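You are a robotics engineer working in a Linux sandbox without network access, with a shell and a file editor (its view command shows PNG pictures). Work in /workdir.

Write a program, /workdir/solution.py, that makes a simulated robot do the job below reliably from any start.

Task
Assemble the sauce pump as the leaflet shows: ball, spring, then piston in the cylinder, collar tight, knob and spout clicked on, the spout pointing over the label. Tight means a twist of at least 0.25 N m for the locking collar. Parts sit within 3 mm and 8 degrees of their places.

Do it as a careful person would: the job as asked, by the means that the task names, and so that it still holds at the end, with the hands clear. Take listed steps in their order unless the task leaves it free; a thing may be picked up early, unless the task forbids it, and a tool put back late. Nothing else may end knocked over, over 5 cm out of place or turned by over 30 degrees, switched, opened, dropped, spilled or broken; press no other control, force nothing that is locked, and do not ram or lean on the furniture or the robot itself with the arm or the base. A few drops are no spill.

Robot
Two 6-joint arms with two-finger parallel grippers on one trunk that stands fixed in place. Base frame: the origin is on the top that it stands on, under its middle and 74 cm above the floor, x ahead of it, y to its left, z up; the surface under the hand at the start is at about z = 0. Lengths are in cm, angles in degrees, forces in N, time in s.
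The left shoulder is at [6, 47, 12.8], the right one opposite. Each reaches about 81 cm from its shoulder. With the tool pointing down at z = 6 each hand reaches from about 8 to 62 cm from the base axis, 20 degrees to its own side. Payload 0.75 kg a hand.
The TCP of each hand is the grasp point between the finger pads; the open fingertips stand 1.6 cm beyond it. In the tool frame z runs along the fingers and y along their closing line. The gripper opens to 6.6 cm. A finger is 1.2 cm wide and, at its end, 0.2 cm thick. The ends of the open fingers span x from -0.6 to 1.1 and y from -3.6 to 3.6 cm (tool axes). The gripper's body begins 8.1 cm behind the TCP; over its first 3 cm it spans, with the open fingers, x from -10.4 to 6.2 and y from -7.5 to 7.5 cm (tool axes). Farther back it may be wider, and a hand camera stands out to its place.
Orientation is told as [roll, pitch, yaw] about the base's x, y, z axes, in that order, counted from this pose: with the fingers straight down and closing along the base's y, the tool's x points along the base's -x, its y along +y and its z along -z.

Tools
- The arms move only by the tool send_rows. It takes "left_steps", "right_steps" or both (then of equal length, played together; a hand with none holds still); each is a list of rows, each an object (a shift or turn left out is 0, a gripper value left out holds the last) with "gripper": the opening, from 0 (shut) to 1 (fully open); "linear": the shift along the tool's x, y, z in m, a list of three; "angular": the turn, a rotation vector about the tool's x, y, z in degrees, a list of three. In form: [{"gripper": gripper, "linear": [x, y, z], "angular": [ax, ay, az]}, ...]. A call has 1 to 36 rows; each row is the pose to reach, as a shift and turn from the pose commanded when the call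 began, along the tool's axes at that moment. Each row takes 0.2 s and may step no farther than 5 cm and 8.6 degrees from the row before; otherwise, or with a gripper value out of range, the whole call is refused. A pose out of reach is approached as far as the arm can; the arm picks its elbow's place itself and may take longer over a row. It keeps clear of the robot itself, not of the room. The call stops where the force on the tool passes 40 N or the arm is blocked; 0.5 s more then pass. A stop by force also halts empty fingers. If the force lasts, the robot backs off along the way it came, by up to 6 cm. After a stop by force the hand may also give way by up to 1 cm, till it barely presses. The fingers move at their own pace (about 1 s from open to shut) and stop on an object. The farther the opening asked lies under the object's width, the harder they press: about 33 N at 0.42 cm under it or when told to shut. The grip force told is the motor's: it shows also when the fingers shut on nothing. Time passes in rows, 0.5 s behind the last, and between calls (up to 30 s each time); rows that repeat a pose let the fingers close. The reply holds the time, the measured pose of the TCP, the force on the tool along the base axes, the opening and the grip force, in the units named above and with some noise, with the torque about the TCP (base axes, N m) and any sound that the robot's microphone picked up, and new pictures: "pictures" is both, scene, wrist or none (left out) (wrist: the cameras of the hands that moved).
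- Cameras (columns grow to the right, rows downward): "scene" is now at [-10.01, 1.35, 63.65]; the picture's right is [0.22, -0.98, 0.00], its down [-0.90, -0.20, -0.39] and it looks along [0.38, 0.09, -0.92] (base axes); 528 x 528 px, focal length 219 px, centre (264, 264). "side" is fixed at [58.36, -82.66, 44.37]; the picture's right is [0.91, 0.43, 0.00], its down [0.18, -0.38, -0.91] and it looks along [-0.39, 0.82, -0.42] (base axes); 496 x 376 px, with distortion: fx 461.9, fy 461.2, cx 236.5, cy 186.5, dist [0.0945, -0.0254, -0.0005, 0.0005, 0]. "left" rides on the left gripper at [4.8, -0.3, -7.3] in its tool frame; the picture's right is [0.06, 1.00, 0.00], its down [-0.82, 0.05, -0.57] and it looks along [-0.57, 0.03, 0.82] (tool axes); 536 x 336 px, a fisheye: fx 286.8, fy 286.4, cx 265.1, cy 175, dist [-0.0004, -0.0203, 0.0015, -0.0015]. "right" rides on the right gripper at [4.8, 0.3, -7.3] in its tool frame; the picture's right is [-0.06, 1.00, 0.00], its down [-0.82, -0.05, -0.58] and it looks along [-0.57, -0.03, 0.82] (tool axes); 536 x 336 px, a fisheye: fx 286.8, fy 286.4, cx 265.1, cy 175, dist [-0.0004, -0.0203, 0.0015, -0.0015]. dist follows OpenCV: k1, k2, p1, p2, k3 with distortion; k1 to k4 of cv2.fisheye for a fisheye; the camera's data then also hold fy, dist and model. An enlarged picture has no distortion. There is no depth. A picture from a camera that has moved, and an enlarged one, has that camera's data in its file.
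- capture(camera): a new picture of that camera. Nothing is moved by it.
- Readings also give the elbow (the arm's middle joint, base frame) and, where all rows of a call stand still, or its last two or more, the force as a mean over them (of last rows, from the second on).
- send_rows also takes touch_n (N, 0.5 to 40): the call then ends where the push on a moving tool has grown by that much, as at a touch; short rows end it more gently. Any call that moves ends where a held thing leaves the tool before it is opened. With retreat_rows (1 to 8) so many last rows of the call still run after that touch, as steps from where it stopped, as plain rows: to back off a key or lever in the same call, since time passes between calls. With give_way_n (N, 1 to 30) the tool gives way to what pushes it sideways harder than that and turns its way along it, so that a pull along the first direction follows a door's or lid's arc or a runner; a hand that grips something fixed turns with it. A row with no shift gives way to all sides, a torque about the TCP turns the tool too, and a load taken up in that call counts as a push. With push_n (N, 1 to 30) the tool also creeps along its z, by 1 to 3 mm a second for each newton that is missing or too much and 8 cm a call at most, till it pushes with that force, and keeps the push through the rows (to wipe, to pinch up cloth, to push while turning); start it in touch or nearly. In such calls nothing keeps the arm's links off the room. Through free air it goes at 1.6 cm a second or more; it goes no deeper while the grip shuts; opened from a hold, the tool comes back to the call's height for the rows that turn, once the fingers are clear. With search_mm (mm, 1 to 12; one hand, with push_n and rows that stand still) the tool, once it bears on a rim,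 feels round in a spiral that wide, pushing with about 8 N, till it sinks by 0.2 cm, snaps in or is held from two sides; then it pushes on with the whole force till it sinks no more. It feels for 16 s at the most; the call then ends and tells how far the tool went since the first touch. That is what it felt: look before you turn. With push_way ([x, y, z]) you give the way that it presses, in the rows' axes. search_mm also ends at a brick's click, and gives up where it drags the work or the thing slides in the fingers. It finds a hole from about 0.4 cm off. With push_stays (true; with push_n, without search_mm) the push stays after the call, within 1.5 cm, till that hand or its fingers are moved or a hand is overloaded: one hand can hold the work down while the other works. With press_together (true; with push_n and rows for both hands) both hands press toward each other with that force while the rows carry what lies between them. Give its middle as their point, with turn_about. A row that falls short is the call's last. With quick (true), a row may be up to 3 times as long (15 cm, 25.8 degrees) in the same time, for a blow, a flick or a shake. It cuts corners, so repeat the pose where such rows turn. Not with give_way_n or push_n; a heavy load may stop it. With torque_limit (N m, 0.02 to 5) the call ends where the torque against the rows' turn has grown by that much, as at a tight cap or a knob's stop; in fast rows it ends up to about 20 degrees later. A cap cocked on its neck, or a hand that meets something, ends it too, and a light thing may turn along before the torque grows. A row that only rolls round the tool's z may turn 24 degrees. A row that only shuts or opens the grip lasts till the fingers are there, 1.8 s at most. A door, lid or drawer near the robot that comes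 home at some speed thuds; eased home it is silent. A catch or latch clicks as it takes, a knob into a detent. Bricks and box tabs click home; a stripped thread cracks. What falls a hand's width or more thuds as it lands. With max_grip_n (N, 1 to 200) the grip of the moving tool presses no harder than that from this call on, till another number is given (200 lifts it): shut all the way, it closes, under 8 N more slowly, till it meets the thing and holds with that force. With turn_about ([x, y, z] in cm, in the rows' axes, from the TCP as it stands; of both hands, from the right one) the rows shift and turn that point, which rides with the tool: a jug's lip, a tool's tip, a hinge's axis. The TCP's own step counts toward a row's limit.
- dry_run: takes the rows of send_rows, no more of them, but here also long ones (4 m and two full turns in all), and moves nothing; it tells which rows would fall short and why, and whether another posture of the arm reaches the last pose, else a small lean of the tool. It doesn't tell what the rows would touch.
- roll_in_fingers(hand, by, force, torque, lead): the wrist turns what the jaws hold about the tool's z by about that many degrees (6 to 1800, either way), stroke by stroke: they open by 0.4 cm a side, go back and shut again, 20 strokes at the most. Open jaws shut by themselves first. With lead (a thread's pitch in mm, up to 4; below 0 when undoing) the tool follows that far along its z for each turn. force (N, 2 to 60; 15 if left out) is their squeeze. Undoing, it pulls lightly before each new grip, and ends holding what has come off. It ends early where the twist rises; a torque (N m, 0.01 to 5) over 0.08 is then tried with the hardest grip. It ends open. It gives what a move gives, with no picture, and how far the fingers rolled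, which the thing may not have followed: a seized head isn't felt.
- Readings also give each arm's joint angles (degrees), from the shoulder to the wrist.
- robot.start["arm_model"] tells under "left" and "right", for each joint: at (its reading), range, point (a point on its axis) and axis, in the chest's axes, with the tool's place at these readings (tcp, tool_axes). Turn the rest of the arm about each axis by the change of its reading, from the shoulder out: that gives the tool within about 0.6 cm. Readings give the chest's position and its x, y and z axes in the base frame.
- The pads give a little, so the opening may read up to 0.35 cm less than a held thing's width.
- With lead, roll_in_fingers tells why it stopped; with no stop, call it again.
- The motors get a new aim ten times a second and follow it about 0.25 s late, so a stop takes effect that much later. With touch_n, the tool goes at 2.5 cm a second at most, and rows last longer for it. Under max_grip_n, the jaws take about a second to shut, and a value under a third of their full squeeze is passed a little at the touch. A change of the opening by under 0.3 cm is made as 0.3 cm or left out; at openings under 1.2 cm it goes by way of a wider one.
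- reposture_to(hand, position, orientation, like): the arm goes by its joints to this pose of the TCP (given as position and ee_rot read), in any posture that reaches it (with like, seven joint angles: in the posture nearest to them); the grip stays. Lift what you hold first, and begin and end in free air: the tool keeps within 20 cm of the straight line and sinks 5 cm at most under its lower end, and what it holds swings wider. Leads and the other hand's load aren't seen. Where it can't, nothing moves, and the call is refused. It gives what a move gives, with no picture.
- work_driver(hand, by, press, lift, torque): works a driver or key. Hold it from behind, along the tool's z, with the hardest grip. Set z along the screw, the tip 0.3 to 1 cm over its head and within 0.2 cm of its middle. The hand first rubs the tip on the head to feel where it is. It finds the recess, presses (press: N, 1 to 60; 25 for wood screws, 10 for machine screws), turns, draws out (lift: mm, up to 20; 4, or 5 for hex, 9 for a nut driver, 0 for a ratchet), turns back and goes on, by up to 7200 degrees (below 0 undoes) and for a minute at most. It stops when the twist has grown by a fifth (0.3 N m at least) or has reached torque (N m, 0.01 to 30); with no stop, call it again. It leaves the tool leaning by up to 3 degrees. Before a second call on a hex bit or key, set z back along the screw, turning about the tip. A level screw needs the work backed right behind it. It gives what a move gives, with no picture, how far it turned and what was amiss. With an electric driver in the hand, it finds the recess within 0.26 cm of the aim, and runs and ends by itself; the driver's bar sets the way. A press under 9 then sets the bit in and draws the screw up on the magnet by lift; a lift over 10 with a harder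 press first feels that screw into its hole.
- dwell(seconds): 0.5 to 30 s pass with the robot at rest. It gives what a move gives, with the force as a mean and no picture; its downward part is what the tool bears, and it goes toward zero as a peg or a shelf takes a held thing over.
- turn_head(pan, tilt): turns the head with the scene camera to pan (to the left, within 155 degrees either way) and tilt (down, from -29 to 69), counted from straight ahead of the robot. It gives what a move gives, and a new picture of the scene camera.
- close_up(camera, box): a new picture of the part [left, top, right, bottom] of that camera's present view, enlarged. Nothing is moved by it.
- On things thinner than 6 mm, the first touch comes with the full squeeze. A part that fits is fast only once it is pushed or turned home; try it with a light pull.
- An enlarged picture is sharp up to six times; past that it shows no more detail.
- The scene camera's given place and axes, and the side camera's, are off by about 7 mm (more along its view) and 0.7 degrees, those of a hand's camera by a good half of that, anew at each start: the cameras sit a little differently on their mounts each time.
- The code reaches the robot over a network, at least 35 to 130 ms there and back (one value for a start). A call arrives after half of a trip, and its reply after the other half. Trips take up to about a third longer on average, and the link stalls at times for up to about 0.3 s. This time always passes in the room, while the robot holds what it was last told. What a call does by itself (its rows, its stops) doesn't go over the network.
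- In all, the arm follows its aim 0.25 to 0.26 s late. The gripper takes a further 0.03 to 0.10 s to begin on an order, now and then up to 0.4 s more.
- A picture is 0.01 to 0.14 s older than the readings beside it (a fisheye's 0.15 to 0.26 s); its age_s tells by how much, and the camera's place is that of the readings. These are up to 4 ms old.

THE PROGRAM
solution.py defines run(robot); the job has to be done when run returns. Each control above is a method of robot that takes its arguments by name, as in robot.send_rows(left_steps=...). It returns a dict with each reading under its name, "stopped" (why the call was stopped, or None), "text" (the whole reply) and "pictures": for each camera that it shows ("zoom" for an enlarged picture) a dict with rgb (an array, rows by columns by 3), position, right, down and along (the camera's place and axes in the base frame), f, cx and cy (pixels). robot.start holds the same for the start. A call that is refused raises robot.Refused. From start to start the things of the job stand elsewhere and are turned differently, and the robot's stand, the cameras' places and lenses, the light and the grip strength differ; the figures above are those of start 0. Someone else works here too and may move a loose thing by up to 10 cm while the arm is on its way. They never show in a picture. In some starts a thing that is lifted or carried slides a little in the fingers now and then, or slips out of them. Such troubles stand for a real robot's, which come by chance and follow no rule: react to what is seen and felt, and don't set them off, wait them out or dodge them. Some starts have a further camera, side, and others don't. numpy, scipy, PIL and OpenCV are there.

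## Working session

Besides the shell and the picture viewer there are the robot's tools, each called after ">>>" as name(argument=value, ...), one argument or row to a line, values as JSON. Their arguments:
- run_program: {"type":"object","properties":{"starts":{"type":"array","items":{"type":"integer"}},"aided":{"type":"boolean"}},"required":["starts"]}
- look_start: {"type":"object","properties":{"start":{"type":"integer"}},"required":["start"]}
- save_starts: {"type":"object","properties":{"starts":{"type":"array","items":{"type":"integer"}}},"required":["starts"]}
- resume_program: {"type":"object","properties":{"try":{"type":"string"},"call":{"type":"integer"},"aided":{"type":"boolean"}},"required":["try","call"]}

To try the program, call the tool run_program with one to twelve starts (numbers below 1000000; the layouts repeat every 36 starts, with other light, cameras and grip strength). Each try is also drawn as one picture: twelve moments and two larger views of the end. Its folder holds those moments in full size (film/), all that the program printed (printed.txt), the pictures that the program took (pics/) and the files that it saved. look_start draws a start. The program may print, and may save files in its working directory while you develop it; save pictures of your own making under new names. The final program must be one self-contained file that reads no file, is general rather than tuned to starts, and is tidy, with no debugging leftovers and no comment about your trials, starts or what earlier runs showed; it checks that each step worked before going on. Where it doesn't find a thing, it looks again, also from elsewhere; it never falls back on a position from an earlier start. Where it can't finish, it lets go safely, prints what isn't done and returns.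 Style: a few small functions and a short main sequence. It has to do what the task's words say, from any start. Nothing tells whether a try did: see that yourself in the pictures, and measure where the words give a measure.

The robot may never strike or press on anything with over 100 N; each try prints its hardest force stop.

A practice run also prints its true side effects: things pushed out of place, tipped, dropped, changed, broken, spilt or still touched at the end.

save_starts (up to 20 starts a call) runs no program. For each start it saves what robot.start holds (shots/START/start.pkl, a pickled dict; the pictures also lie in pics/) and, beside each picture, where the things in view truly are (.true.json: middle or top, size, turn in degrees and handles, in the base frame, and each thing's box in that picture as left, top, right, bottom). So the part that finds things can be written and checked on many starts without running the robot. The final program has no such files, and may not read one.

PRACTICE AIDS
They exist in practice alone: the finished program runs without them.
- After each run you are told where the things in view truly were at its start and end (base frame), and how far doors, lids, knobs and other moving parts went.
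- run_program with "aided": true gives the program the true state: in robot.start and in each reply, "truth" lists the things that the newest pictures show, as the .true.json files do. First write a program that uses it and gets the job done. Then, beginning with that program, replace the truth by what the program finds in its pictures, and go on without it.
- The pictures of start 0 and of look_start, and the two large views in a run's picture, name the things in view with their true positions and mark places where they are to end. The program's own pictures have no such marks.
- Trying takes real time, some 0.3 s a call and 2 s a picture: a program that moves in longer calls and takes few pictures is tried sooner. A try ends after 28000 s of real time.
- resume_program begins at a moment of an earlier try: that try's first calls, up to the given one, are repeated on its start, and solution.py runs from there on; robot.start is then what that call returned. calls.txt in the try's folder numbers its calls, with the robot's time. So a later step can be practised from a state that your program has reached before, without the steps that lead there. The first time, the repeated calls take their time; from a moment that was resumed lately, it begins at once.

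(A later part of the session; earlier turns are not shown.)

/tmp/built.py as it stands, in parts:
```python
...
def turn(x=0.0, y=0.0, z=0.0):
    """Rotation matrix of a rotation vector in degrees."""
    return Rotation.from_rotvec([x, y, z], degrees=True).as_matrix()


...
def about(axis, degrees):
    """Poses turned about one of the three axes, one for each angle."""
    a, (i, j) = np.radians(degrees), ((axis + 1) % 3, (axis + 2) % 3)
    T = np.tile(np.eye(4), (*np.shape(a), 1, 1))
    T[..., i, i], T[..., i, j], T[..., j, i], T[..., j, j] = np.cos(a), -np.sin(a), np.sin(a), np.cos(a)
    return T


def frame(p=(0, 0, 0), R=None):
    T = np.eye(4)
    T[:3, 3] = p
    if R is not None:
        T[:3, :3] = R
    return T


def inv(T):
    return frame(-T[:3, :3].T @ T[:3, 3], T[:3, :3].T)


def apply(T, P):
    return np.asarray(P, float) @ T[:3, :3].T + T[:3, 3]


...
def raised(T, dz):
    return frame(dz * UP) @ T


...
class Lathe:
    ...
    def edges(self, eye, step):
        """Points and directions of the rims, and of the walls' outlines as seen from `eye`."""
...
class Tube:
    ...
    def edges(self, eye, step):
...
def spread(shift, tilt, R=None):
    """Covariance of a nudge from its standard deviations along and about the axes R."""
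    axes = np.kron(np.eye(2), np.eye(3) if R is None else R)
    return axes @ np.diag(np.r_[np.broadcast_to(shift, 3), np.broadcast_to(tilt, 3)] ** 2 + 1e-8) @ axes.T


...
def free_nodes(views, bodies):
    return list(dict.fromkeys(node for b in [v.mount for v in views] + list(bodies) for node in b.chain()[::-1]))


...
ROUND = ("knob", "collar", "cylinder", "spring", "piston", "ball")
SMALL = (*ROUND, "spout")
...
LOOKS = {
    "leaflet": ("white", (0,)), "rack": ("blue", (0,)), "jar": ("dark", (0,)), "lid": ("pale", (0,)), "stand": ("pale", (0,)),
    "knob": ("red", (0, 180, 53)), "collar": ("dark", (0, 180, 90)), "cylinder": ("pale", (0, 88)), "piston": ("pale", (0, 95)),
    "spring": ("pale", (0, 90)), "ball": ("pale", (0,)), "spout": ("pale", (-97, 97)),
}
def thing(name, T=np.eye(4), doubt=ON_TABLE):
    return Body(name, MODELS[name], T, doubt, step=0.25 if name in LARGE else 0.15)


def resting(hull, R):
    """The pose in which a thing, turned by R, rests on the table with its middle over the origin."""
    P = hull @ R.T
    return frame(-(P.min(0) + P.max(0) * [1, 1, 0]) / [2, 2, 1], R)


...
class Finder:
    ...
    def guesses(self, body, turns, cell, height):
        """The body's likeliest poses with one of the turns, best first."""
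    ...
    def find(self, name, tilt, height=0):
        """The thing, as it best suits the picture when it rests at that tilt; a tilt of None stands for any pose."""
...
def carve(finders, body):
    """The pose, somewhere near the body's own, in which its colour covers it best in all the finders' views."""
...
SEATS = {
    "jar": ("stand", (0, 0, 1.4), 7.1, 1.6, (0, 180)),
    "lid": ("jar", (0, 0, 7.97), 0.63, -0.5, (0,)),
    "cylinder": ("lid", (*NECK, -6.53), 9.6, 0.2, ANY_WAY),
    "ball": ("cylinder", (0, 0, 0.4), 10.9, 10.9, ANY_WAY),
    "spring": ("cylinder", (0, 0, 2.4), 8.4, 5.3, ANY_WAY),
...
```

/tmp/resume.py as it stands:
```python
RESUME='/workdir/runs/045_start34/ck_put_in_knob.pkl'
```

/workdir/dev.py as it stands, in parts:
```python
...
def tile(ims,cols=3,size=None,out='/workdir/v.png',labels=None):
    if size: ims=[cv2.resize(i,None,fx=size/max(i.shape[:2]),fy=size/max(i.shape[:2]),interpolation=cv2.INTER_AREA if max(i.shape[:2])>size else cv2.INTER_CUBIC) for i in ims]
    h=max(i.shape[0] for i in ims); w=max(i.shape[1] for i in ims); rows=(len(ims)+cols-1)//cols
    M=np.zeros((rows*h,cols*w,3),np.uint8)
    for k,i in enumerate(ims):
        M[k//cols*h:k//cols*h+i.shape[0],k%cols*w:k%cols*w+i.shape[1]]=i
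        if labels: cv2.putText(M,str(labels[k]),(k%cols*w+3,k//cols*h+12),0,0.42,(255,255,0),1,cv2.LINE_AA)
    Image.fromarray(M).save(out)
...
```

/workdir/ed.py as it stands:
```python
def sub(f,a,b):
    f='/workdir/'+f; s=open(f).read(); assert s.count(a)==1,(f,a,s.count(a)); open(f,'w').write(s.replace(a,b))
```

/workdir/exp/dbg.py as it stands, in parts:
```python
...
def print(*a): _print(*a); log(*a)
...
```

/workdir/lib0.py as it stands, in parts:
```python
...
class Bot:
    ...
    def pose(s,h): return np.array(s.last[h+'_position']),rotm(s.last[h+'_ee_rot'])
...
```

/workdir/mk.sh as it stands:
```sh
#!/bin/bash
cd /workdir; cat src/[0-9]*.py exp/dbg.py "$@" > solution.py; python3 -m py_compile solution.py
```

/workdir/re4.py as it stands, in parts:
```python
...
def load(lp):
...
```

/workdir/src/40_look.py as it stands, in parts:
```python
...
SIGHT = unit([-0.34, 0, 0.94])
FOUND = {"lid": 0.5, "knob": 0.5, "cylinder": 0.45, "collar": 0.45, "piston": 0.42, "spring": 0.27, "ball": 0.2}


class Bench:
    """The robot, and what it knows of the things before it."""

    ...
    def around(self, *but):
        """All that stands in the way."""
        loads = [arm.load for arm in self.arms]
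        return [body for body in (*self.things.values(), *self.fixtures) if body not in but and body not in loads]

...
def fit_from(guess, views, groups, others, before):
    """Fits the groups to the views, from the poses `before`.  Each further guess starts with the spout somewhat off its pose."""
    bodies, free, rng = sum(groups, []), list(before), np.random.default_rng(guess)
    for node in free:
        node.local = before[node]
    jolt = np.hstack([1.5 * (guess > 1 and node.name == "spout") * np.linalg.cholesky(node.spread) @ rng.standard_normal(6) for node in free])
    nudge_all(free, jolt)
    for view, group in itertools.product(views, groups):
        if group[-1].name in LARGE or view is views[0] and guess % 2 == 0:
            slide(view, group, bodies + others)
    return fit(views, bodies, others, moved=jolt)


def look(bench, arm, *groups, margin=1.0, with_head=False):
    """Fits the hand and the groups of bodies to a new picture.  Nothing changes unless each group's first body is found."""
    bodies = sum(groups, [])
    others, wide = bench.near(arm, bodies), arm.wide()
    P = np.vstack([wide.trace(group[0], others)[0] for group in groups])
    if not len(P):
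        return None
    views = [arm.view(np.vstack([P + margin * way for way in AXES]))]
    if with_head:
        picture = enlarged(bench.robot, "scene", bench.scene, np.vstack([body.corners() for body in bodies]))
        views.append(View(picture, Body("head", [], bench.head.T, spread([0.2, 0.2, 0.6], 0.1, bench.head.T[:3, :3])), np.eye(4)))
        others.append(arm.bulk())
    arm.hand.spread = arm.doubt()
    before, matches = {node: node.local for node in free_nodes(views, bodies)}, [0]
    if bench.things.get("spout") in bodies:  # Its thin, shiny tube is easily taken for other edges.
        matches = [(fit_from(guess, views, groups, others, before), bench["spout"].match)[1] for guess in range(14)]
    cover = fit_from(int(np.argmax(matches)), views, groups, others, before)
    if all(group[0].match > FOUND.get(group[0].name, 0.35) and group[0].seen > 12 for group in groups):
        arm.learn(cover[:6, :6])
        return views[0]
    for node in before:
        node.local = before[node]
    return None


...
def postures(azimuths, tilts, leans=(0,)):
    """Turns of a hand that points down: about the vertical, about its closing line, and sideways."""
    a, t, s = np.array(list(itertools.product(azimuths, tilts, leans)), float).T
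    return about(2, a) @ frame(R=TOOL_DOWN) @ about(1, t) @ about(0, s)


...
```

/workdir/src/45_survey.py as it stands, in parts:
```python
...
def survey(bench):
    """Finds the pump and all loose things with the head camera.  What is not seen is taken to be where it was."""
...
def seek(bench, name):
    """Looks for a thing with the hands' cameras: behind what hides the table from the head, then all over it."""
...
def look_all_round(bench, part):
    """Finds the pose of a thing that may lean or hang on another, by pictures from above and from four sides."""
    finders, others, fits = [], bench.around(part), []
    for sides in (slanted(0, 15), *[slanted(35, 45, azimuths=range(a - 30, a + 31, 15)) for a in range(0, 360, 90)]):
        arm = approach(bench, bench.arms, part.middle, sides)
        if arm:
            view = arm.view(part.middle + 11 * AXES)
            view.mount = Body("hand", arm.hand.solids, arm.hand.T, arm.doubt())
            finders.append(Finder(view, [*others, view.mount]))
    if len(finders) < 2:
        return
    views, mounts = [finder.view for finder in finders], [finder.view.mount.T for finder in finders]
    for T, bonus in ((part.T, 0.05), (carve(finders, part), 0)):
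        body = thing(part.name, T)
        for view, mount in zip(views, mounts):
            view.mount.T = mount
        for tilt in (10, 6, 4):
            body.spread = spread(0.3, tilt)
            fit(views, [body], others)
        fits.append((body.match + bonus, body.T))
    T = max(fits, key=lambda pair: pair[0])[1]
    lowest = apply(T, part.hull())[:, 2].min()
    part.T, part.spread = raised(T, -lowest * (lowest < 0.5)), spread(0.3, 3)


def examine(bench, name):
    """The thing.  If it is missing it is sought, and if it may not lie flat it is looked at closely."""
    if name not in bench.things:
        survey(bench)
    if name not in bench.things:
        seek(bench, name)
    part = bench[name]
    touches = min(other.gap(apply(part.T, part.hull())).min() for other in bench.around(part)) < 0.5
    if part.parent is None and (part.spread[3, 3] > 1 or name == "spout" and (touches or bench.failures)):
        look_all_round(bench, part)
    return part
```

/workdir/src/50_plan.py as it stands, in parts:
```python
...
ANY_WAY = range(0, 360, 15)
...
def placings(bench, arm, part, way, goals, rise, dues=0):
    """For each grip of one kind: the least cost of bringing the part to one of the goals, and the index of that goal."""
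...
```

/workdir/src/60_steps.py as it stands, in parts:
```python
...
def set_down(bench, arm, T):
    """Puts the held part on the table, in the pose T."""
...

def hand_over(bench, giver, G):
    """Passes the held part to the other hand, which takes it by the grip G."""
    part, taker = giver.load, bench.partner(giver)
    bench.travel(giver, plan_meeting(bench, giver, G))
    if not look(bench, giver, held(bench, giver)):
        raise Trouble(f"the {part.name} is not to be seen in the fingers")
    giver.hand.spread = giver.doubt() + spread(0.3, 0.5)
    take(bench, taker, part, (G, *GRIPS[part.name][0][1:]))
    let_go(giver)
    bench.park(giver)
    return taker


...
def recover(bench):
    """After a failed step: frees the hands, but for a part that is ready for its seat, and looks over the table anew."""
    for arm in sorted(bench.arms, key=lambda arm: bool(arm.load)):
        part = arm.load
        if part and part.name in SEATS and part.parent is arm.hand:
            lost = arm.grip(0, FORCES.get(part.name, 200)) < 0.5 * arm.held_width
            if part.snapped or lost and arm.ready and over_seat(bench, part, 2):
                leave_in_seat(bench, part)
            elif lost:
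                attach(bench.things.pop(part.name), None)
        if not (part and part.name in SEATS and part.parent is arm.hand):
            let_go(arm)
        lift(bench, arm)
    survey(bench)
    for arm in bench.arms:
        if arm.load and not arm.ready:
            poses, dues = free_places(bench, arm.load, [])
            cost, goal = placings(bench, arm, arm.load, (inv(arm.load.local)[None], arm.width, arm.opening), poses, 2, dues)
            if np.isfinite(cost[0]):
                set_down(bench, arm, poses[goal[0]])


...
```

View /workdir/v.png

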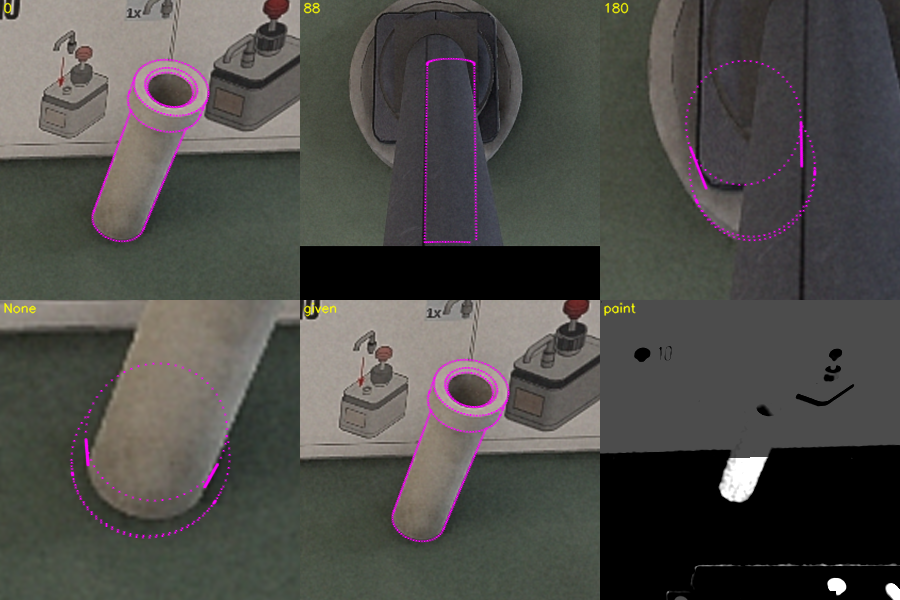

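```bash
cd /workdir && cat src/50_plan.py; cat tf.py | head -50
```

```text
# ---------------------------------------------------------------- choosing grips and places

ANY_WAY = range(0, 360, 15)


def grips(name, point, width, opening, depth, tilts, azimuths=ANY_WAY, axes=None):
    """Ways to take a part: the pads meet it at `point`, `depth` behind the fingertips, and the hand meets it nowhere else."""
    G = frame(point, axes) @ postures(azimuths, tilts) @ frame((-0.2, 0, depth - 1.6))
    if name in SMALL:
        filling = np.vstack([hand_balls(width), hand_balls(opening)])
        G = G[(thing(name).gap(carried(G, filling).reshape(-1, 3)).reshape(len(G), -1) - filling[:, 3]).min(1) > -0.05]
    return G, width, opening


def wall_grips(x, y, z, depth):
    return grips("wall", (x, y, z), 0.3, 2.6, depth, range(-50, 51, 10), (90, 270) if abs(y) <= CORE[1] else (0, 180))


def lean(most, least=0, step=10):
    return [tilt for tilt in range(-most, most + 1, step) if abs(tilt) >= least]


# The grips with which a part is brought to its seat, and further ones for merely picking it up.
GRIPS = {
    "jar": [wall_grips(*point, 7.0, 1.2) for point in ((4.85, 0), (-4.85, 0), (0, 6.65), (0, -6.65))],
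    "lid": [grips("lid", (*NECK, 2.2), 3.74, 5.8, 0.8, lean(60))],
    "cylinder": [grips("cylinder", (0, 0, 10.25), 3.6, 5.6, 0.55, lean(90))],
    "ball": [grips("ball", (0, 0, 0.8), 1.6, 3.2, 0.35, lean(70))],
    "spring": [grips("spring", (0, 0, 4.0), 2.0, 3.8, 0.6, lean(90))],
    "piston": [grips("piston", (0, 0, 6.8), 0.98, 3.4, 0.9, lean(90))],
    "collar": [grips("collar", (0, 0, 1.6), 5.0, 6.6, 0.9, lean(70))],
    "knob": [grips("knob", (0, 0, 1.8), 4.0, 6.0, 0.8, lean(70))],
    "spout": [grips("spout", (0, 0, 5.3), 1.06, 2.8, 0.7, (0, 10, 20), (270,))],
}
SPARE_GRIPS = {
    "cylinder": [grips("wall", (0, 0, 4.5), 2.84, 4.6, 0.7, lean(135, 45, 15))],
    "spring": [grips("spring", (0, 0, 1.2), 2.0, 3.6, 0.5, lean(180, 60, 15))],
    "piston": [grips("piston", (0, 0, 0.9), 2.1, 3.8, 0.6, lean(180, 60, 15))],
    "collar": [grips("collar", (0, 0, 1.0), 5.0, 6.6, 0.8, lean(180, 60, 15))],
    "knob": [grips("knob", (0, 0, 1.7), 4.0, 6.0, 0.6, lean(180, 60, 15))],
    "spout": [grips("spout", (0, 0, 2.0), 1.88, 3.2, 0.5, lean(150, 30)), grips("spout", (0, 0, 3.9), 1.06, 2.2, 0.3, lean(150, 30, 15))]
    + [grips("spout", (0, y, 5.9), 1.06, 2.4, 0.3, lean(150, 30, 15), axes=turn(x=90)) for y in (-2.4, -4)]
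    + [grips("spout", (0, y, 5.9), 1.06, 2.4, 0.12, [t for t in lean(145, 35, 5) if abs(abs(t) - 90) > 30], (0, 180), turn(x=90)) for y in (-2, -3.4)],
}
SPOUT_LEVER = grips("spout", (0, -4, 5.9), 1.06, 2.8, 0.7, lean(20), (90, 270))
FORCES = {"ball": 15}

# part: its host, its place in the host's frame, how high above that it starts to enter and is let go, its possible turns
SEATS = {
    "jar": ("stand", (0, 0, 1.4), 7.1, 1.6, (0, 180)),
    "lid": ("jar", (0, 0, 7.97), 0.63, -0.5, (0,)),
    "cylinder": ("lid", (*NECK, -6.53), 9.6, 0.2, ANY_WAY),
    "ball": ("cylinder", (0, 0, 0.4), 10.9, 10.9, ANY_WAY),
    "spring": ("cylinder", (0, 0, 2.4), 8.4, 5.3, ANY_WAY),
    "piston": ("cylinder", (0, 0, 7.2), 3.6, 0, ANY_WAY),
    "collar": ("cylinder", (0, 0, 8.57), 6.4, 0.8, ANY_WAY),
    "knob": ("piston", (0, 0, 6.8), 1.0, 0, ANY_WAY),
    "spout": ("lid", (*PORT, 0.7), 1.2, 0.1, (0,)),
}
RESTS_AT, CLICKED = {"collar": 0.8}, ("knob", "spout")
MEETINGS = np.vstack([frame((x, y, 28)) @ postures(range(0, 360, 30), lean(75, 0, 15), lean(60, 0, 30)) for x in (20, 30) for y in (-10, 0, 10)])


def crowding(room, least):
    return np.where(room > least, 4 * np.exp(least - np.maximum(room, least)), np.inf)


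def back(distance):
    return frame((0, 0, -distance))


def seats(bench, name):
    """The poses that the part may have in its place."""
    host, place, entry, _, turns = SEATS[name]
    yaw = yaw_of(bench["stand"].T)
    poses = about(2, yaw + np.array(turns, float) + (wrap(yaw_of(bench[host].T) - yaw) / 2 if name == "spout" else 0))
    if name == "ball":
        poses = np.array([frame(0.8 * UP) @ a @ about(1, tilt) @ b @ back(0.8) for tilt in (0, 25, 50) for a in poses[::2] for b in poses[::2]])
    return frame(apply(bench[host].T, place + entry * UP) - entry * UP) @ poses


def awkwardness(arm, T, *others):
    """The cost of working with the hand at the poses T, and of passing through the others."""
    return np.maximum.reduce([arm.strain(pose) for pose in (T, *others)]) + 4 * (1 + T[..., 2, 2]) + 40 * T[..., 2, 1] ** 2


def placings(bench, arm, part, way, goals, rise, dues=0):
    """For each grip of one kind: the least cost of bringing the part to one of the goals, and the index of that goal."""
    G, width, opening = way
    ends = goals[None] @ G[:, None]
    cost, every = awkwardness(arm, ends, raised(ends, rise + 2.5)) + dues, np.arange(len(G))
    best = np.argsort(cost, 1)[:, :5 if len(G) > 1 else None]
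    ends, cost = ends[every[:, None], best], cost[every[:, None], best]
    fine = np.isfinite(cost)
    if fine.any():
        cost[fine] += crowding(arm.room(ends[fine], bench.around(part), (width + opening) / 2), -0.25)
    return cost.min(1), best[every, cost.argmin(1)]


def best_grip(bench, part, prospects):
    """The cost, arm, grip, route and sequel for taking the part where it lies.

    A prospect is an arm, a kind of grips, what each of them costs later on, the route that follows and each grip's sequel.
    """
    best, things = (np.inf, None, None, None, None), bench.around(part)
    for arm, (G, width, opening), later, route, sequels in prospects:
        some = np.flatnonzero((later < best[0]) & ((part.T @ G)[:, 2, 2] < -0.2))
        T = part.T @ G[some]
        cost = later[some] + awkwardness(arm, T, T @ back(6), raised(T, 5)) + 2 * np.maximum(T[:, 2, 0], 0) + bench.wariness(T)
        cost += 2 * np.maximum(np.linalg.norm((T[:, :3, 3] - part.middle)[:, :2], axis=1) - 5, 0) * (part.name == "jar")

        def crowd(few):
            room = np.minimum(*[arm.room(T[few] @ back(d), things, opening, floor=-9) for d in (0, 2.5)])
            return crowding(room, 0.1) + crowding(5 * arm.room(T[few], [], opening), -0.3)

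        k, cost = cheapest(cost, crowd, best[0])
        if k is not None:
            best = (cost, arm, (G[some[k]], width, opening), route, sequels[some[k]])
    return best


def all_grips(part):
    return GRIPS[part.name] + SPARE_GRIPS.get(part.name, [])


def to_seat(bench, part, ways):
    """The prospects of bringing the part straight to its seat."""
    _, _, entry, low, _ = SEATS[part.name]
    goals = raised(seats(bench, part.name), low)
    return [(arm, way, placings(bench, arm, part, way, goals, entry - low)[0], "seat", way[0]) for arm in bench.arms for way in ways]


def to_other_hand(bench, part, direct):
    """The prospects of passing the part to the hand that brings it to its seat."""
    prospects = []
    for (taker, (G, _, opening), later, *_), way in itertools.product(direct, SPARE_GRIPS.get(part.name, [])):
        some, filling = np.argsort(later)[:24], hand_balls(way[2])
        P = carried(way[0], filling).reshape(-1, 3)
        room = np.array([(Body("hand", fingers(opening) + [PALM], G[k]).gap(P).reshape(len(way[0]), -1) - filling[:, 3]).min(1) for k in some])
        cost = later[some, None] + crowding(room, 0.3) + 10
        prospects.append((bench.partner(taker), way, cost.min(0), "hand", G[some[cost.argmin(0)]]))
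    return prospects


def free_places(bench, part, avoid):
    """Poses in which the part could rest at free places on the table, and how unsafely it would."""
    hull, others, sites = part.hull(), bench.around(part) + avoid, []
    grid = np.array([(x, y, 1.0) for x in range(14, 50, 3) for y in range(-39, 40, 3)])
    room = np.min([np.minimum(other.gap(grid), 20) for other in others], 0) - np.linalg.norm(np.ptp(hull[:, :2], axis=0)) / 2.4
    for k in np.argsort(np.abs(grid[:, 1]) + np.abs(grid[:, 0] - 28) - 4 * np.minimum(room, 7)):
        if room[k] > 2.5 and len(sites) < 8 and all(np.linalg.norm(grid[k] - site) > 8 for site in sites):
            sites.append(grid[k] - UP)
    tilts = list(dict.fromkeys([*LOOKS[part.name][1], 0]))
    rests = np.array([resting(hull, turn(z=yaw) @ turn(y=tilt)) for tilt in tilts for yaw in range(0, 360, 45)])
    return np.array([frame(site) @ rests for site in sites]).reshape(-1, 4, 4), np.tile(np.repeat(12.0 * np.arange(len(tilts)), 8), len(sites))


def to_table(bench, part, onward=(), avoid=()):
    """The prospects of setting the part down, where it suits the prospects `onward`."""
    (poses, dues), here = free_places(bench, part, list(avoid)), part.local
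    for k in range(len(poses) if onward else 0):
        part.T = poses[k]
        dues[k] += 15 + min(best_grip(bench, part, onward)[0], 60)
    part.local = here
    found = [(arm, way, *placings(bench, arm, part, way, poses, 2, dues)) for arm in bench.arms for way in all_grips(part) if len(poses)]
    return [(arm, way, cost, "table", poses[goal]) for arm, way, cost, goal in found]


def plan(bench, part):
    """The best way for the part toward its seat: straight, by way of the other hand, or by way of the table."""
    prospects = to_seat(bench, part, GRIPS[part.name])
    if best_grip(bench, part, prospects)[0] > 20:
        prospects += to_other_hand(bench, part, prospects)
    if best_grip(bench, part, prospects)[0] > 35:
        prospects += to_table(bench, part, prospects)
    return best_grip(bench, part, prospects)


def plan_meeting(bench, giver, G):
    """The pose in which a hand best offers its load to the other hand's grip G."""
    taker, ends = bench.partner(giver), MEETINGS @ giver.load.local @ G
    apart = giver.side * ((MEETINGS - ends) @ back(18))[:, 1, 3]
    cost = sum(np.maximum(arm.strain(T), arm.strain(T @ back(6))) + 4 * (1 + T[:, 2, 2]) for arm, T in ((giver, MEETINGS), (taker, ends)))
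    k = cheapest(cost + crowding(apart / 3, 2), lambda few: crowding(np.minimum(
        giver.room(MEETINGS[few], bench.around(), loaded=True), taker.room(ends[few], bench.around())), 3))[0]
    if k is None:
        raise Trouble(f"the hands find no place to pass the {giver.load.name}")
    return MEETINGS[k]


def plan_shift(bench):
    """The shift of the stand that brings it within easy reach of the arms, and the parts that lie in its way."""
    stand, others = bench["stand"], bench.around(bench["stand"])
    fetchers = [min(bench.arms, key=lambda arm: np.linalg.norm(arm.shoulder - bench["ball"].p))] if "ball" in bench.things else bench.arms
    shifts = np.array([(0.0, 0, 0)] + [d * turn(z=a)[:, 0] for d in (3, 4.5, 6, 8, 10, 13, 16, 20, 24) for a in range(0, 360, 10)])
    length, rim = np.linalg.norm(shifts, axis=1), apply(stand.T, MODELS["stand"][0].ring(2.05, 0.5, 40)[0])
    tolls = np.array([8 if other.name in SEATS and other.name != "ball" else np.inf for other in others])

    def reach(point, hands, heights, arms):
        poses = np.array([frame(shift) @ stand.T @ frame((*point, 0)) @ hands for shift in shifts])
        return np.min([awkwardness(arm, *[raised(poses, z) for z in heights]).min(1) for arm in arms], 0)

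    def gaps(shift):
        return np.array([[min(other.gap(rim + share * shift).min(), 9) for other in others] for share in np.linspace(0, 1, 9)])

    def blocked(gap):
        return np.any(gap < np.minimum(gap[0] - 0.2, 1.5), 0)

    def crowd(gap):
        return np.where(blocked(gap), tolls, np.maximum(np.minimum(gap[0], 6) - gap[-1], 0) / 2).sum()

    cost = (2 * reach(NECK, postures(range(0, 360, 90), (0,)), (13, 22), bench.arms) + reach(PORT, postures((270,), (0,)), (15, 21), bench.arms)
            + reach(NECK, postures(range(0, 360, 30), lean(40, 0, 20)), (14, 19), fetchers) + 0.25 * length + 3 * (length > 0))
    shift = shifts[cheapest(cost, lambda few: np.array([crowd(gaps(shift)) for shift in shifts[few]]))[0] or 0]
    return shift, list(itertools.compress(others, blocked(gaps(shift))))
from fake import *
def one(path):
    s=int(path.split('start')[1].split('/')[0]); d=pickle.load(open(path,'rb')); b=parked(s,d); T=truths(s); t0=time.process_time(); survey(b); o=f'{s}: {time.process_time()-t0:.0f}s '
    for n in LOOKS:
        if n not in b.things: o+=f'{n} NONE | '; continue
        x=b[n]; t=T.get(n if n!='rack' else 'ball'); c=x.p if n=='rack' else x.middle; e=np.linalg.norm((c-t['centre'])[:2])
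        ye=wrap(yaw_of(x.T)-t['yaw'],180 if n in('stand','jar') else 360) if n in LARGE else angle(x.T[:3,2],UP)-t['tilt']
        o+=f'{n[:3]} {x.score:.2f}'+(f' E{e:.1f}' if e>2.8 else '')+(f' A{ye:.0f}' if abs(ye)>3 else '')+' | '
    pickle.dump((b.head.T,[(x.name,x.T) for x in b.things.values()]),open(path[:-5]+'found.pkl','wb'))
    v=overview(b).view; B=list(b.things.values()); t0=time.process_time(); survey(b); print(o,f'again {time.process_time()-t0:.0f}s',flush=True)
    return fitted(v,[x for x in B if x.name=='spout'] or B,B,200)
if __name__=='__main__':
    from multiprocessing import Pool
    tile(Pool(2).map(one,sys.argv[1:],1),6)
```

```bash
cd /workdir && rm -rf /tmp/src_bak11 && cp -r src /tmp/src_bak11 && cat > e_.py <<'EOF'
from ed import sub
f='src/40_look.py'
sub(f,'''    """Fits the groups to the views, from the poses `before`.  Each further guess starts with the spout somewhat off its pose."""
    bodies, free, rng = sum(groups, []), list(before), np.random.default_rng(guess)
    for node in free:
        node.local = before[node]
    jolt = np.hstack([1.5 * (guess > 1 and node.name == "spout") * np.linalg.cholesky(node.spread) @ rng.standard_normal(6) for node in free])
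''','''    """Fits the groups to the views, from the poses `before`.  Each guess gives the small parts another start."""
    bodies, free, rng = sum(groups, []), list(before), np.random.default_rng(guess)
    for node in free:
        node.local = before[node]
    jolted = [group[0] for group in groups if guess > 1 and group[0].name in SMALL]
    jolt = np.hstack([1.5 * (node in jolted) * np.linalg.cholesky(node.spread) @ rng.standard_normal(6) for node in free])
''')
sub(f,'''    before, matches = {node: node.local for node in free_nodes(views, bodies)}, [0]
    if bench.things.get("spout") in bodies:  # Its thin, shiny tube is easily taken for other edges.
        matches = [(fit_from(guess, views, groups, others, before), bench["spout"].match)[1] for guess in range(14)]
    cover = fit_from(int(np.argmax(matches)), views, groups, others, before)
''','''    before, matches = {node: node.local for node in free_nodes(views, bodies)}, []
    for guess in range(max(GUESSES.get(group[0].name, 0) for group in groups)):
        fit_from(guess, views, groups, others, before)
        matches.append(sum(group[0].match for group in groups))
    cover = fit_from(int(np.argmax(matches or [0])), views, groups, others, before)
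''')
sub(f,'''"spring": 0.27, "ball": 0.2}
''','''"spring": 0.27, "ball": 0.2}

# Thin, shiny or ringed parts are easily taken for other edges, so they are fitted from several guesses.
GUESSES = {"cylinder": 2, "collar": 2, "knob": 2, "piston": 4, "spring": 4, "spout": 14}
''')
f='src/45_survey.py'
sub(f,'''    """Finds the pose of a thing that may lean or hang on another, by pictures from above and from four sides."""''',
'''    """Finds the pose of a thing that may lean or hang on another, by pictures from above and from four sides.  Returns whether it is there."""''')
sub(f,'''    if len(finders) < 2:
        return
''','''    if len(finders) < 2:
        return True
''')
sub(f,'''    for T, bonus in ((part.T, 0.05), (carve(finders, part), 0)):
        body = thing(part.name, T)
''','''    carved, middle = carve(finders, part), frame(apply(inv(part.T), part.middle))
    for T in (part.T, carved, carved @ middle @ about(0, 180) @ inv(middle), *[finders[0].find(part.name, tilt).T for tilt in LOOKS[part.name][1]]):
        body = thing(part.name, T)
''')
sub(f,'''        fits.append((body.match + bonus, body.T))
    T = max(fits, key=lambda pair: pair[0])[1]
    lowest = apply(T, part.hull())[:, 2].min()
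    part.T, part.spread = raised(T, -lowest * (lowest < 0.5)), spread(0.3, 3)
''','''        fits.append(body)
    best = max(fits, key=lambda body: body.match * min(2 * body.seen / max(other.seen + 1 for other in fits), 1) + 0.05 * (body is fits[0]))
    lowest = apply(best.T, part.hull())[:, 2].min()
    part.T, part.spread = raised(best.T, -lowest * (lowest < 0.5)), spread(0.3, 3)
    return best.match > 0.8 * FOUND.get(part.name, 0.35)
''')
sub(f,'''    if part.parent is None and (part.spread[3, 3] > 1 or name == "spout" and (touches or bench.failures)):
        look_all_round(bench, part)
    return part''','''    doubtful = touches or bench.failures if name == "spout" else name in SMALL and name != "ball" and bench.failures > 1
    if part.parent is None and (doubtful or part.spread[3, 3] > 1) and not look_all_round(bench, part):
        del bench.things[name]
        seek(bench, name)
    return bench[name]''')
f='src/50_plan.py'
sub(f,'''def free_places(bench, part, avoid):
    """Poses in which the part could rest at free places on the table, and how unsafely it would."""
    hull, others, sites = part.hull(), bench.around(part) + avoid, []
''','''def rests(name, spins=(0,)):
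    """The turns in which the part can rest on the table, each with how unsafely it does."""
    tilts = enumerate(dict.fromkeys([*LOOKS[name][1], 0]))
    return [(turn(z=yaw) @ turn(y=tilt) @ turn(z=spin), 12.0 * k) for k, tilt in tilts for yaw in range(0, 360, 45) for spin in spins]


def free_places(bench, part, turns, avoid=()):
    """The part's poses with these turns at free places on the table, and how unsafe each is."""
    hull, others, sites = part.hull(), [*bench.around(part), *avoid], []
''')
sub(f,'''    tilts = list(dict.fromkeys([*LOOKS[part.name][1], 0]))
    rests = np.array([resting(hull, turn(z=yaw) @ turn(y=tilt)) for tilt in tilts for yaw in range(0, 360, 45)])
    return np.array([frame(site) @ rests for site in sites]).reshape(-1, 4, 4), np.tile(np.repeat(12.0 * np.arange(len(tilts)), 8), len(sites))
''','''    poses = np.array([resting(hull, R) for R, _ in turns])
    return np.array([frame(site) @ poses for site in sites]).reshape(-1, 4, 4), np.tile([due for _, due in turns], len(sites))
''')
sub(f,'free_places(bench, part, list(avoid)), part.local','free_places(bench, part, rests(part.name), avoid), part.local')
f='src/60_steps.py'
sub(f,'''def hand_over(bench, giver, G):''','''def put_away(bench, arm):
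    """Puts the held part down at a free place: in a pose in which it rests, or else as it hangs from the hand."""
    part = arm.load
    hanging = [(T[:3, :3], 60.0) for T in postures(range(0, 360, 45), (-30, 0, 30)) @ part.local]
    poses, dues = free_places(bench, part, rests(part.name, ANY_WAY if part.name in ROUND else (0,)) + hanging)
    set_down(bench, arm, poses[placings(bench, arm, part, (inv(part.local)[None], arm.width, arm.opening), poses, 2, dues)[1][0]])


def hand_over(bench, giver, G):''')
sub(f,'''            poses, dues = free_places(bench, arm.load, [])
            cost, goal = placings(bench, arm, arm.load, (inv(arm.load.local)[None], arm.width, arm.opening), poses, 2, dues)
            if np.isfinite(cost[0]):
                set_down(bench, arm, poses[goal[0]])
''','''            put_away(bench, arm)
            survey(bench)
''')
EOF
python3 e_.py && ./mk.sh && cat rs.sh && cat src/30_arm.py
```

```text
#!/bin/bash
# build for a resume: rs.sh RUN TAG
cd /workdir; echo "RESUME='/workdir/runs/$1/ck_$2.pkl'" > /tmp/resume.py; shift; shift; ./mk.sh /tmp/resume.py "$@"

# ---------------------------------------------------------------- the arms


class Trouble(Exception):
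    """A step did not go as planned."""


def camera_pose(picture):
    u, _, vt = np.linalg.svd(np.column_stack([picture["right"], picture["down"], picture["along"]]))
    return frame(picture["position"], u @ vt)


def enlarged(robot, camera, wide, P):
    """A new picture of the camera with the field `wide`, enlarged as far as the points P allow."""
    uv = np.clip(wide.project(P), 0, wide.size)
    half = max(np.ptp(uv, axis=0).max() / 2 + 5, 45)
    if 2 * half > 0.9 * wide.size.min():
        return robot.capture(camera=camera)["pictures"][camera]
    middle = np.clip((uv.min(0) + uv.max(0)) / 2, half, wide.size - half)
    return robot.close_up(camera=camera, box=[int(v) for v in (*middle - half, *middle + half)])["pictures"]["zoom"]


def balls(xs, ys, zs, radius):
    return np.array([(*p, radius) for p in itertools.product(xs, ys, zs)])


BULK = np.vstack([balls((-1.5, 1.5), np.linspace(-6, 6, 7), [-9.6], 1.7), balls([4.8], [0], (-7.6, -9.5), 1.6),
                  balls((-8.2, -5.2), (-1.2, 1.2), (-10.4, -13.5), 2.4), balls([0], [0], (-12, -16, -20), 4)])


def carried(T, P):
    """The points P as carried by each of the poses T."""
    return P[:, :3] @ T[:, :3, :3].transpose(0, 2, 1) + T[:, None, :3, 3]


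def hand_balls(opening):
    """Balls (x, y, z, radius) that fill out the hand, in the tool's frame."""
    one = np.vstack([balls(np.linspace(a + r, b - r, n), [opening / 2 + r], [z], r) for z, a, b, r, n in (
        (1.5, -0.3, 0.7, 0.1, 3), (0.8, -0.6, 1.1, 0.25, 3), (0, -0.9, 1.4, 0.45, 3), (-1.2, -1.4, 2, 0.75, 3),
        (-2.8, -2, 2.6, 1.15, 3), (-4.6, -2.6, 2.6, 1.3, 3), (-6.6, -2.8, 2.8, 1.6, 2))])
    return np.vstack([one, one * [1, -1, 1, 1], BULK])


class Arm:
    """One arm.  Joints: waist, upper arm from the vertical, elbow, and the wrist's roll, pitch and roll.

    The true hand lies off the read one.  `error` holds what the pictures have taught about that: the joints'
    offsets, their sag under gravity, a shift of the shoulder, and offsets that only hold near the present posture.
    """
    SLACK = np.array([0.3, 0.65, 0.75, 0.25, 0.45, 0.3])
    LOCAL = np.array([0.15, 0.25, 0.3, 0.6, 0.6, 0.5])

    def __init__(self, robot, name):
        self.robot, self.name, self.side = robot, name, 1 if name == "left" else -1
        model = robot.start["arm_model"][name]
        corners = np.array([model["point"][i] for i in (1, 3, 5)] + [model["tcp"]])
        self.shoulder, self.links = corners[0] + robot.start["chest position"], np.linalg.norm(np.diff(corners, axis=0), axis=1)
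        self.limits = np.array([sorted((-75 * self.side, 63 * self.side)), (-46, 79), (14, 158), (-125, 125), (18, 123), (-171, 171)])
        self.base = Body("base", [drum(11, 11.5)], frame(self.shoulder * [1, 1, 0]))
        self.error, self.cover = np.zeros(19), np.diag(np.r_[1, 1, 1, 2.5, 2.5, 2.5, 0.7, 0.7, 0.7, 0.7, 1.3, 1.3, 0.6, self.LOCAL] ** 2)
        self.hand, self.load, self.lag, self.q = Body("hand", [], np.eye(4), step=0.15), None, np.zeros(6), None
        self.held_width, self.opening, self.ready = 0.0, 0.0, False
        self.note(robot.start)
        self.lens = robot.start["pictures"][name]
        self.mount, self.lens_shift = inv(self.read) @ camera_pose(self.lens), np.zeros(3)

    # Kinematics, for one pose or for many.

    def chain(self, q):
        """The poses of the elbow, the wrist and the tool."""
        q = np.moveaxis(q, -1, 0)
        elbow = frame(self.shoulder) @ about(2, q[0]) @ about(1, q[1]) @ frame(self.links[0] * UP)
        wrist = elbow @ about(1, q[2]) @ frame(self.links[1] * UP)
        return elbow, wrist, wrist @ about(2, q[3]) @ about(1, q[4]) @ about(2, q[5]) @ frame(self.links[2] * UP)

    def joints(self, T):
        a, b, c = self.links
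        x, y, z = np.moveaxis(T[..., :3, 3] - c * T[..., :3, 2] - self.shoulder, -1, 0)
        d = np.sqrt(x * x + y * y + z * z)
        waist, lift, bend = np.degrees([np.arctan2(y, x), np.arccos(z / d) - np.arccos(np.clip((d * d + a * a - b * b) / (2 * a * d), -1, 1)),
                                        np.arccos(np.clip((d * d - a * a - b * b) / (2 * a * b), -1, 1))])
        R = about(1, -lift - bend) @ about(2, -waist) @ T
        wrist = np.degrees([np.arctan2(R[..., 1, 2], R[..., 0, 2]), np.arccos(np.clip(R[..., 2, 2], -1, 1)), np.arctan2(R[..., 2, 1], -R[..., 2, 0])])
        return np.stack([waist, lift, bend, *wrist], -1)

    @staticmethod
    def weights(q):
        """How hard gravity pulls at each joint, in units of its own."""
        lift, fore, roll, pitch = np.radians([q[..., 1], q[..., 1] + q[..., 2], q[..., 3], q[..., 4]])
        return np.stack([0 * lift, np.sin(lift) + 0.6 * np.sin(fore), np.sin(fore), -np.sin(fore) * np.sin(roll) * np.sin(pitch),
                         np.sin(fore) * np.cos(roll) * np.cos(pitch) + np.cos(fore) * np.sin(pitch), 0 * lift], -1)

    def offsets(self, q, error):
        return error[:6] + error[13:] + self.weights(q) * np.r_[0, error[6:10], 0]

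    def true(self, q, error=None):
        """Where the hand truly is at these readings."""
        error = self.error if error is None else error
        return frame(error[10:13]) @ self.chain(q + self.offsets(q, error))[2]

    def aim(self, T):
        """The readings at which the hand truly is at T."""
        q = self.joints(frame(-self.error[10:13]) @ T)
        return q - self.offsets(q - self.offsets(q, self.error), self.error)

    def strain(self, T):
        """How near T takes the joints to their limits; infinite where it is out of reach."""
        q = self.aim(T)
        room = np.minimum(q - self.limits[:, 0], self.limits[:, 1] - q)
        return np.where(room.min(-1) > 0, np.sum(3 * np.exp(-np.abs(room) / [2, 5, 10, 25, 6, 25]), -1), np.inf)

    def room(self, T, things, opening=None, loaded=False, floor=0.0):
        """The least gap between the arm, with the hand at each of the poses T, and the table, its own base or the things."""
        filling = hand_balls(self.width if opening is None else opening)
        if loaded and self.load:
            P = apply(self.load.local, self.load.hull())
            filling = np.vstack([filling, np.c_[P, np.zeros(len(P))]])
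        elbow, wrist = (link[:, None, :3, 3] for link in self.chain(self.joints(T))[:2])
        P = np.concatenate([carried(T, filling), elbow + np.linspace(0, 0.85, 6)[:, None] * (wrist - elbow)], 1).reshape(-1, 3)
        gap = np.min([P[:, 2] - floor] + [body.gap(P) for body in (*things, self.base) if body is not self.load], 0)
        return (gap.reshape(len(T), -1) - np.r_[filling[:, 3], np.full(6, 4)]).min(1)

    def bulk(self):
        """The arm as something that stands in the way."""
        joints = apply(inv(self.hand.T), [self.shoulder] + [T[:3, 3] for T in self.chain(self.q)[:2]])
        return Body("arm", [*fingers(self.width), PALM, Tube(joints, 4.5)], np.eye(4), parent=self.hand)

    # Learning from pictures.

    def slopes(self):
        T = self.true(self.q)
        return np.column_stack([offset(T, self.true(self.q, self.error + 0.01 * e)) / 0.01 for e in np.eye(len(self.error))])

    def doubt(self):
        J = self.slopes()
        return J @ self.cover @ J.T + spread(0.003, 0.003)

    def learn(self, cover):
        """Takes over the hand's fitted pose, which is known to within `cover`."""
        before = self.doubt()
        gain = self.cover @ self.slopes().T @ np.linalg.inv(before)
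        self.cover = self.cover - gain @ (before - cover) @ gain.T
        for _ in range(3):
            self.error = self.error + gain @ offset(self.true(self.q), self.hand.T)
        self.hand.T = self.true(self.q)

    def wide(self):
        """The camera's whole field, to foresee what a picture would show."""
        return View(self.lens, self.hand, frame(self.lens_shift) @ self.mount)

    def view(self, P):
        """A new picture of the hand's camera that takes in the points P."""
        picture = enlarged(self.robot, self.name, self.wide(), P)
        camera, R = camera_pose(picture), self.read[:3, :3]
        self.place(frame(camera[:3, 3] - R @ self.mount[:3, 3], R))
        return View(picture, self.hand, frame(self.lens_shift) @ inv(self.read) @ camera)

    # Moving.

    def place(self, read):
        q = self.joints(read)
        if self.q is not None:
            moved = np.abs(q - self.q)
            keep = np.r_[np.ones(13), np.exp(-(moved + 0.4 * moved[:5].max()) / 40)]
            self.error = keep * self.error
            self.cover = self.cover * np.outer(keep, keep) + np.diag(np.r_[np.zeros(13), self.LOCAL ** 2] * (1 - keep ** 2))
        self.read, self.q = read, q
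        self.hand.T = self.true(q)

    def note(self, reply):
        R = Rotation.from_euler("xyz", reply[self.name + "_ee_rot"], degrees=True).as_matrix() @ TOOL_DOWN
        self.width, self.borne = reply[self.name + "_width"], reply[self.name + "_ft_force"][2]
        if self.load:
            heard = str(reply.get("heard"))
            self.load.snapped = "snap" in heard or self.load.snapped and "pop" not in heard
        self.hand.solids = fingers(self.width)
        self.place(frame(reply[self.name + "_position"], R))
        return reply

    def rows(self, rows, **options):
        try:
            return self.note(self.robot.send_rows(**{self.name + "_steps": rows}, **options))
        except self.robot.Refused as refusal:
            raise Trouble(f"the {self.name} arm refused to move: {refusal}") from None

    def send(self, path):
        """Sends the joints along `path`.  Friction holds each of them till its command leads it by half its slack."""
        lag, steps = self.lag, [np.eye(4)]
        for before, q in zip([self.q, *path], path):
            half = (self.SLACK + np.abs(self.weights(q)) * [0, 1.3, 0, 0, 0, 0]) / 2
            lag = np.where(np.abs(q - before) > 0.08, np.sign(q - before) * half, lag)
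            steps += list(between(steps[-1], inv(self.read) @ self.chain(q + lag - self.lag)[2], 4.8, 8.4))
        reply = self.rows([{"linear": (T[:3, 3] / 100).tolist(), "angular": turn_of(T[:3, :3]).tolist()} for T in steps[1:]])
        self.lag = np.clip(lag + 0.55 * (path[-1] - self.q), -half, half)
        return reply

    def follow(self, path):
        while len(path):
            stopped = self.send(path[:14])["stopped"]
            if stopped:
                raise Trouble(f"the {self.name} arm was stopped: {stopped}")
            path = path[14:]

    def line(self, T):
        """The joints' path for a straight move of the hand."""
        path = self.aim(between(self.hand.T, T, 1.5, 4))
        if np.any(path < self.limits[:, 0] - 3) or np.any(path > self.limits[:, 1] + 3):
            raise Trouble(f"the {self.name} arm does not reach that far")
        return path

    def move(self, T, within=0.4, tries=3, tip=(0, 0, 0)):
        """Moves straight to T, and corrects till the point `tip` of the hand is that near its place."""
        for _ in range(tries):
            miss = apply(T, tip) - apply(self.hand.T, tip)
            if np.linalg.norm(miss * [1, 1, 0.5]) < within and np.linalg.norm(offset(self.hand.T, T)[3:]) < max(1.5, 3 * within):
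                return
            self.follow(self.line(T))

    def swing(self, *corners):
        """The joints' path through the corners, in steps that one row may take."""
        path = []
        for a, b in zip(corners, corners[1:]):
            count = int(np.abs(b - a) @ [1.9, 1.9, 1.5, 0.9, 0.9, 0.7] / 6.5) + 1
            path += [a + (b - a) * (k + 1) / count for k in range(count) if np.any(a != b)]

    def travel(self, T, things, within):
        """Goes to T by the joints, lifting the arm on the way as far as the things call for."""
        goal, lift = self.aim(T), np.array([0, -9.0, 0, 0, 0, 0])
        lifts = [np.outer(pair, lift) for pair in sorted(itertools.product(range(6), repeat=2), key=lambda pair: sum(pair) + 0.5 * max(pair))]
        detours = np.random.default_rng(0).normal(2 * lift, 12, (300, 2, 6))
        for clearance, (up, down) in (*itertools.product((3, 1.5), lifts), *itertools.product((1.5,), detours)):
            path = self.swing(self.q, *np.clip([self.q + up, goal + down], *(self.limits + [-3, 3]).T), goal)
            poses = self.true(np.vstack([self.q, path]))
            room, places = self.room(poses, things, loaded=True), poses[:, :3, 3]
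            need = np.minimum(*[room[end] + 0.3 * np.linalg.norm(places - places[end], axis=1) for end in (0, -1)])
            if np.all(room > np.minimum(need, clearance) - 0.3):
                self.follow(path)
                return self.move(T, within)
        raise Trouble(f"the {self.name} arm finds no free way")

    def grip(self, opening, force=200):
        self.rows([{"gripper": float(np.clip(opening / 6.6, 0, 1))}], max_grip_n=force)
        return self.width

    def press(self, force, count=8, **options):
        """Pushes straight down, with some newtons more than `force`."""
        return self.rows([{"linear": [0, 0, 0]}] * count, push_n=force, push_way=(-self.hand.T[2, :3]).tolist(), **options)

    def roll(self, by, step, **options):
        """Rolls the hand about its own axis."""
        return self.rows([{"angular": [0, 0, a]} for a in np.linspace(0, by, int(abs(by) / step) + 2)[1:]], **options)
```

```bash
cd /workdir && python3 - <<'EOF'
import pickle
d=pickle.load(open('runs/048_start41/ck_put_in_cylinder.pkl','rb')); print(d['done']); d['done']=[t for t in d['done'] if t!='put_in_cylinder']
pickle.dump(d,open('runs/048_start41/ck_bad.pkl','wb'))
EOF
cat > /tmp/x.py <<'EOF'
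SEATS_ALL=SEATS
_pi=put_in
def put_in(bench,name):
    if name=='ball': raise SystemExit
    return _pi(bench,name)
put_in.__name__='put_in'
_r2=run
def run(robot):
    try: _r2(robot)
    except SystemExit: pass
EOF
./rs.sh 048_start41 bad /tmp/x.py
```

```text
['get_ready', 'bring_near', 'put_in_jar', 'put_in_lid', 'put_in_cylinder']
```

>>> resume_program(
  try="048_start41",
  call=300,
  aided=true,
)

```text
start 41: the program ran to its end; ended at 726 s after 149 calls; force stops 0; side effects: none; picture: runs/049_start41/film.png
truly, at the start (base frame, cm): sauce pump stand middle [22.0, 4.6, 4.3], turned -167.0 degrees; sauce jar middle [16.7, -21.2, 4.3], turned 157.0 degrees; pump lid middle [27.3, 24.3, 1.6], turned 114.0 degrees; pump cylinder middle [40.1, -22.4, 5.4], turned 5.0 degrees; valve ball middle [28.5, -28.0, 2.8], turned -90.0 degrees; pump spring middle [12.2, -35.4, 2.4], turned -23.0 degrees; pump piston middle [28.3, -7.3, 3.9], turned -35.0 degrees; locking collar middle [6.5, 32.1, 1.4], turned 85.0 degrees; plunger knob middle [34.6, 43.2, 1.4], turned 30.0 degrees; pump spout middle [25.8, -34.4, 1.4], turned 113.0 degrees; leaflet middle [54.1, -24.8, 13.3], turned -88.0 degrees
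truly, at the end (base frame, cm): sauce pump stand middle [22.0, 4.6, 4.3], turned -167.0 degrees; sauce jar middle [21.9, 4.7, 5.7], turned -167.0 degrees; pump lid middle [21.9, 4.8, 10.9], turned -165.0 degrees; pump cylinder middle [22.3, 3.1, 8.2], turned 52.0 degrees; valve ball middle [28.5, -28.0, 2.8], turned -90.0 degrees; pump spring middle [12.2, -35.4, 2.4], turned -23.0 degrees; pump piston middle [28.3, -7.3, 3.9], turned -35.0 degrees; locking collar middle [6.5, 32.1, 1.4], turned 85.0 degrees; plunger knob middle [34.6, 43.2, 1.4], turned 30.0 degrees; pump spout middle [25.8, -34.4, 1.4], turned 113.0 degrees; leaflet middle [54.1, -24.8, 13.3], turned -88.0 degrees; tined rotor middle [31.0, 85.5, 6.1], turned -90.0 degrees
Trouble: the cylinder sits badly in the fingers.
Trouble: the cylinder is not where it was.
```

```bash
cd /workdir && grep "survey #\|pick \|look[0-9]\|^Trouble\|==\|  !" runs/049_start41/log.txt | cut -c1-260 | head -40; ./mk.sh
```

```text
Trouble: the cylinder sits badly in the fingers.
  survey # 15 leaflet:0.89 rack:0.78 stand:0.00[-0.6  0.4 -0.1] knob:0.73[-0.8  0.2 -0.1] collar:0.66[-0.6  0.  -0. ] spring:0.68[-0.2  0.5 -0.2] piston:0.60[-0.5  0.5 -0. ] ball:0.46[-0.4  0.6 -0. ] spout:0.42[-0.9  1.2  1.8]
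 look0 #20 set_down r ok hand[-0.1   0.13 -0.03 -0.01  0.01 -0.  ] cylinder:0.57/172[-0.7  -0.35 -0.1 ]t88/92
  survey # 41 leaflet:0.89 rack:0.78 stand:0.00[-0.6  0.4 -0.1] knob:0.73[-0.8  0.2 -0.1] collar:0.67[-0.6  0.  -0. ] spring:0.67[-0.2  0.5 -0.2] piston:0.60[-0.5  0.5 -0. ] ball:0.45[-0.4  0.6 -0. ] spout:0.42[-0.9  1.2  1.8] cylinder:0.33[-0.5 -0.6  0. ]
  pick cylinder right seat cost 8.5 w3.6 lean 8 [ 59.  56.  49.  -9.  82. 144.]
 look1 #48 close_on r FAIL hand[-0.06  0.06 -0.01 -0.01  0.    0.  ] cylinder:0.39/356[-0.46 -0.56  0.04]t88/88
Trouble: the cylinder is not where it was.
  survey # 67 leaflet:0.89 rack:0.77 stand:0.00[-0.6  0.4 -0.1] knob:0.74[-0.8  0.2 -0.1] collar:0.66[-0.6  0.  -0. ] spring:0.68[-0.2  0.5 -0.2] piston:0.57[-0.5  0.5 -0. ] ball:0.46[-0.4  0.6 -0. ] spout:0.41[-0.9  1.2  1.8] cylinder:0.77[-0.5  0.6  0. ]
  pick cylinder right seat cost 6.8 w3.6 lean 17 [ 47.  30.  96.   9.  40. -57.]
 look2 #99 close_on r ok hand[-0.02 -0.01 -0.12 -0.26  0.09 -0.02] cylinder:0.80/359[-0.68  0.4   0.11]t88/88
 look3 #102 close_on r ok hand[-0.01  0.11 -0.03 -0.07  0.05  0.1 ] cylinder:0.79/364[-0.6   0.37  0.12]t88/88
 look4 #115 insert r ok hand[-0.2   0.13  0.4   1.28 -0.54  0.55] lid:0.65/466[-0.57  0.37 -0.  ]t0/0 jar:0.65/39[-0.55  0.26 -0.02]t0/0 stand:0.60/300[-0.58  0.31 -0.07]t0/0 cylinder:0.73/682[-0.81  0.33  0.17]t0/1
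 look5 #121 insert r ok hand[-0.03  0.07 -0.28 -0.59  0.49 -0.09] cylinder:0.74/682[-0.76  0.29 -0.07]t1/1 lid:0.69/386[-0.72  0.31  0.02]t0/0 stand:0.60/230[-0.68  0.25 -0.06]t0/0
 look6 #149 inspect r ok hand[-0.19  0.06 -0.07 -0.08  0.71 -0.07] cylinder:0.68/185[-0.62  0.16 -0.11]t1/0 lid:0.75/124[-0.69  0.12  0.02]t0/0
== put_in_cylinder True call 149 pics 38 clock 725.5 cpu 36 cylinder[22.3, 3.1, 8.2]y52.0t0
```

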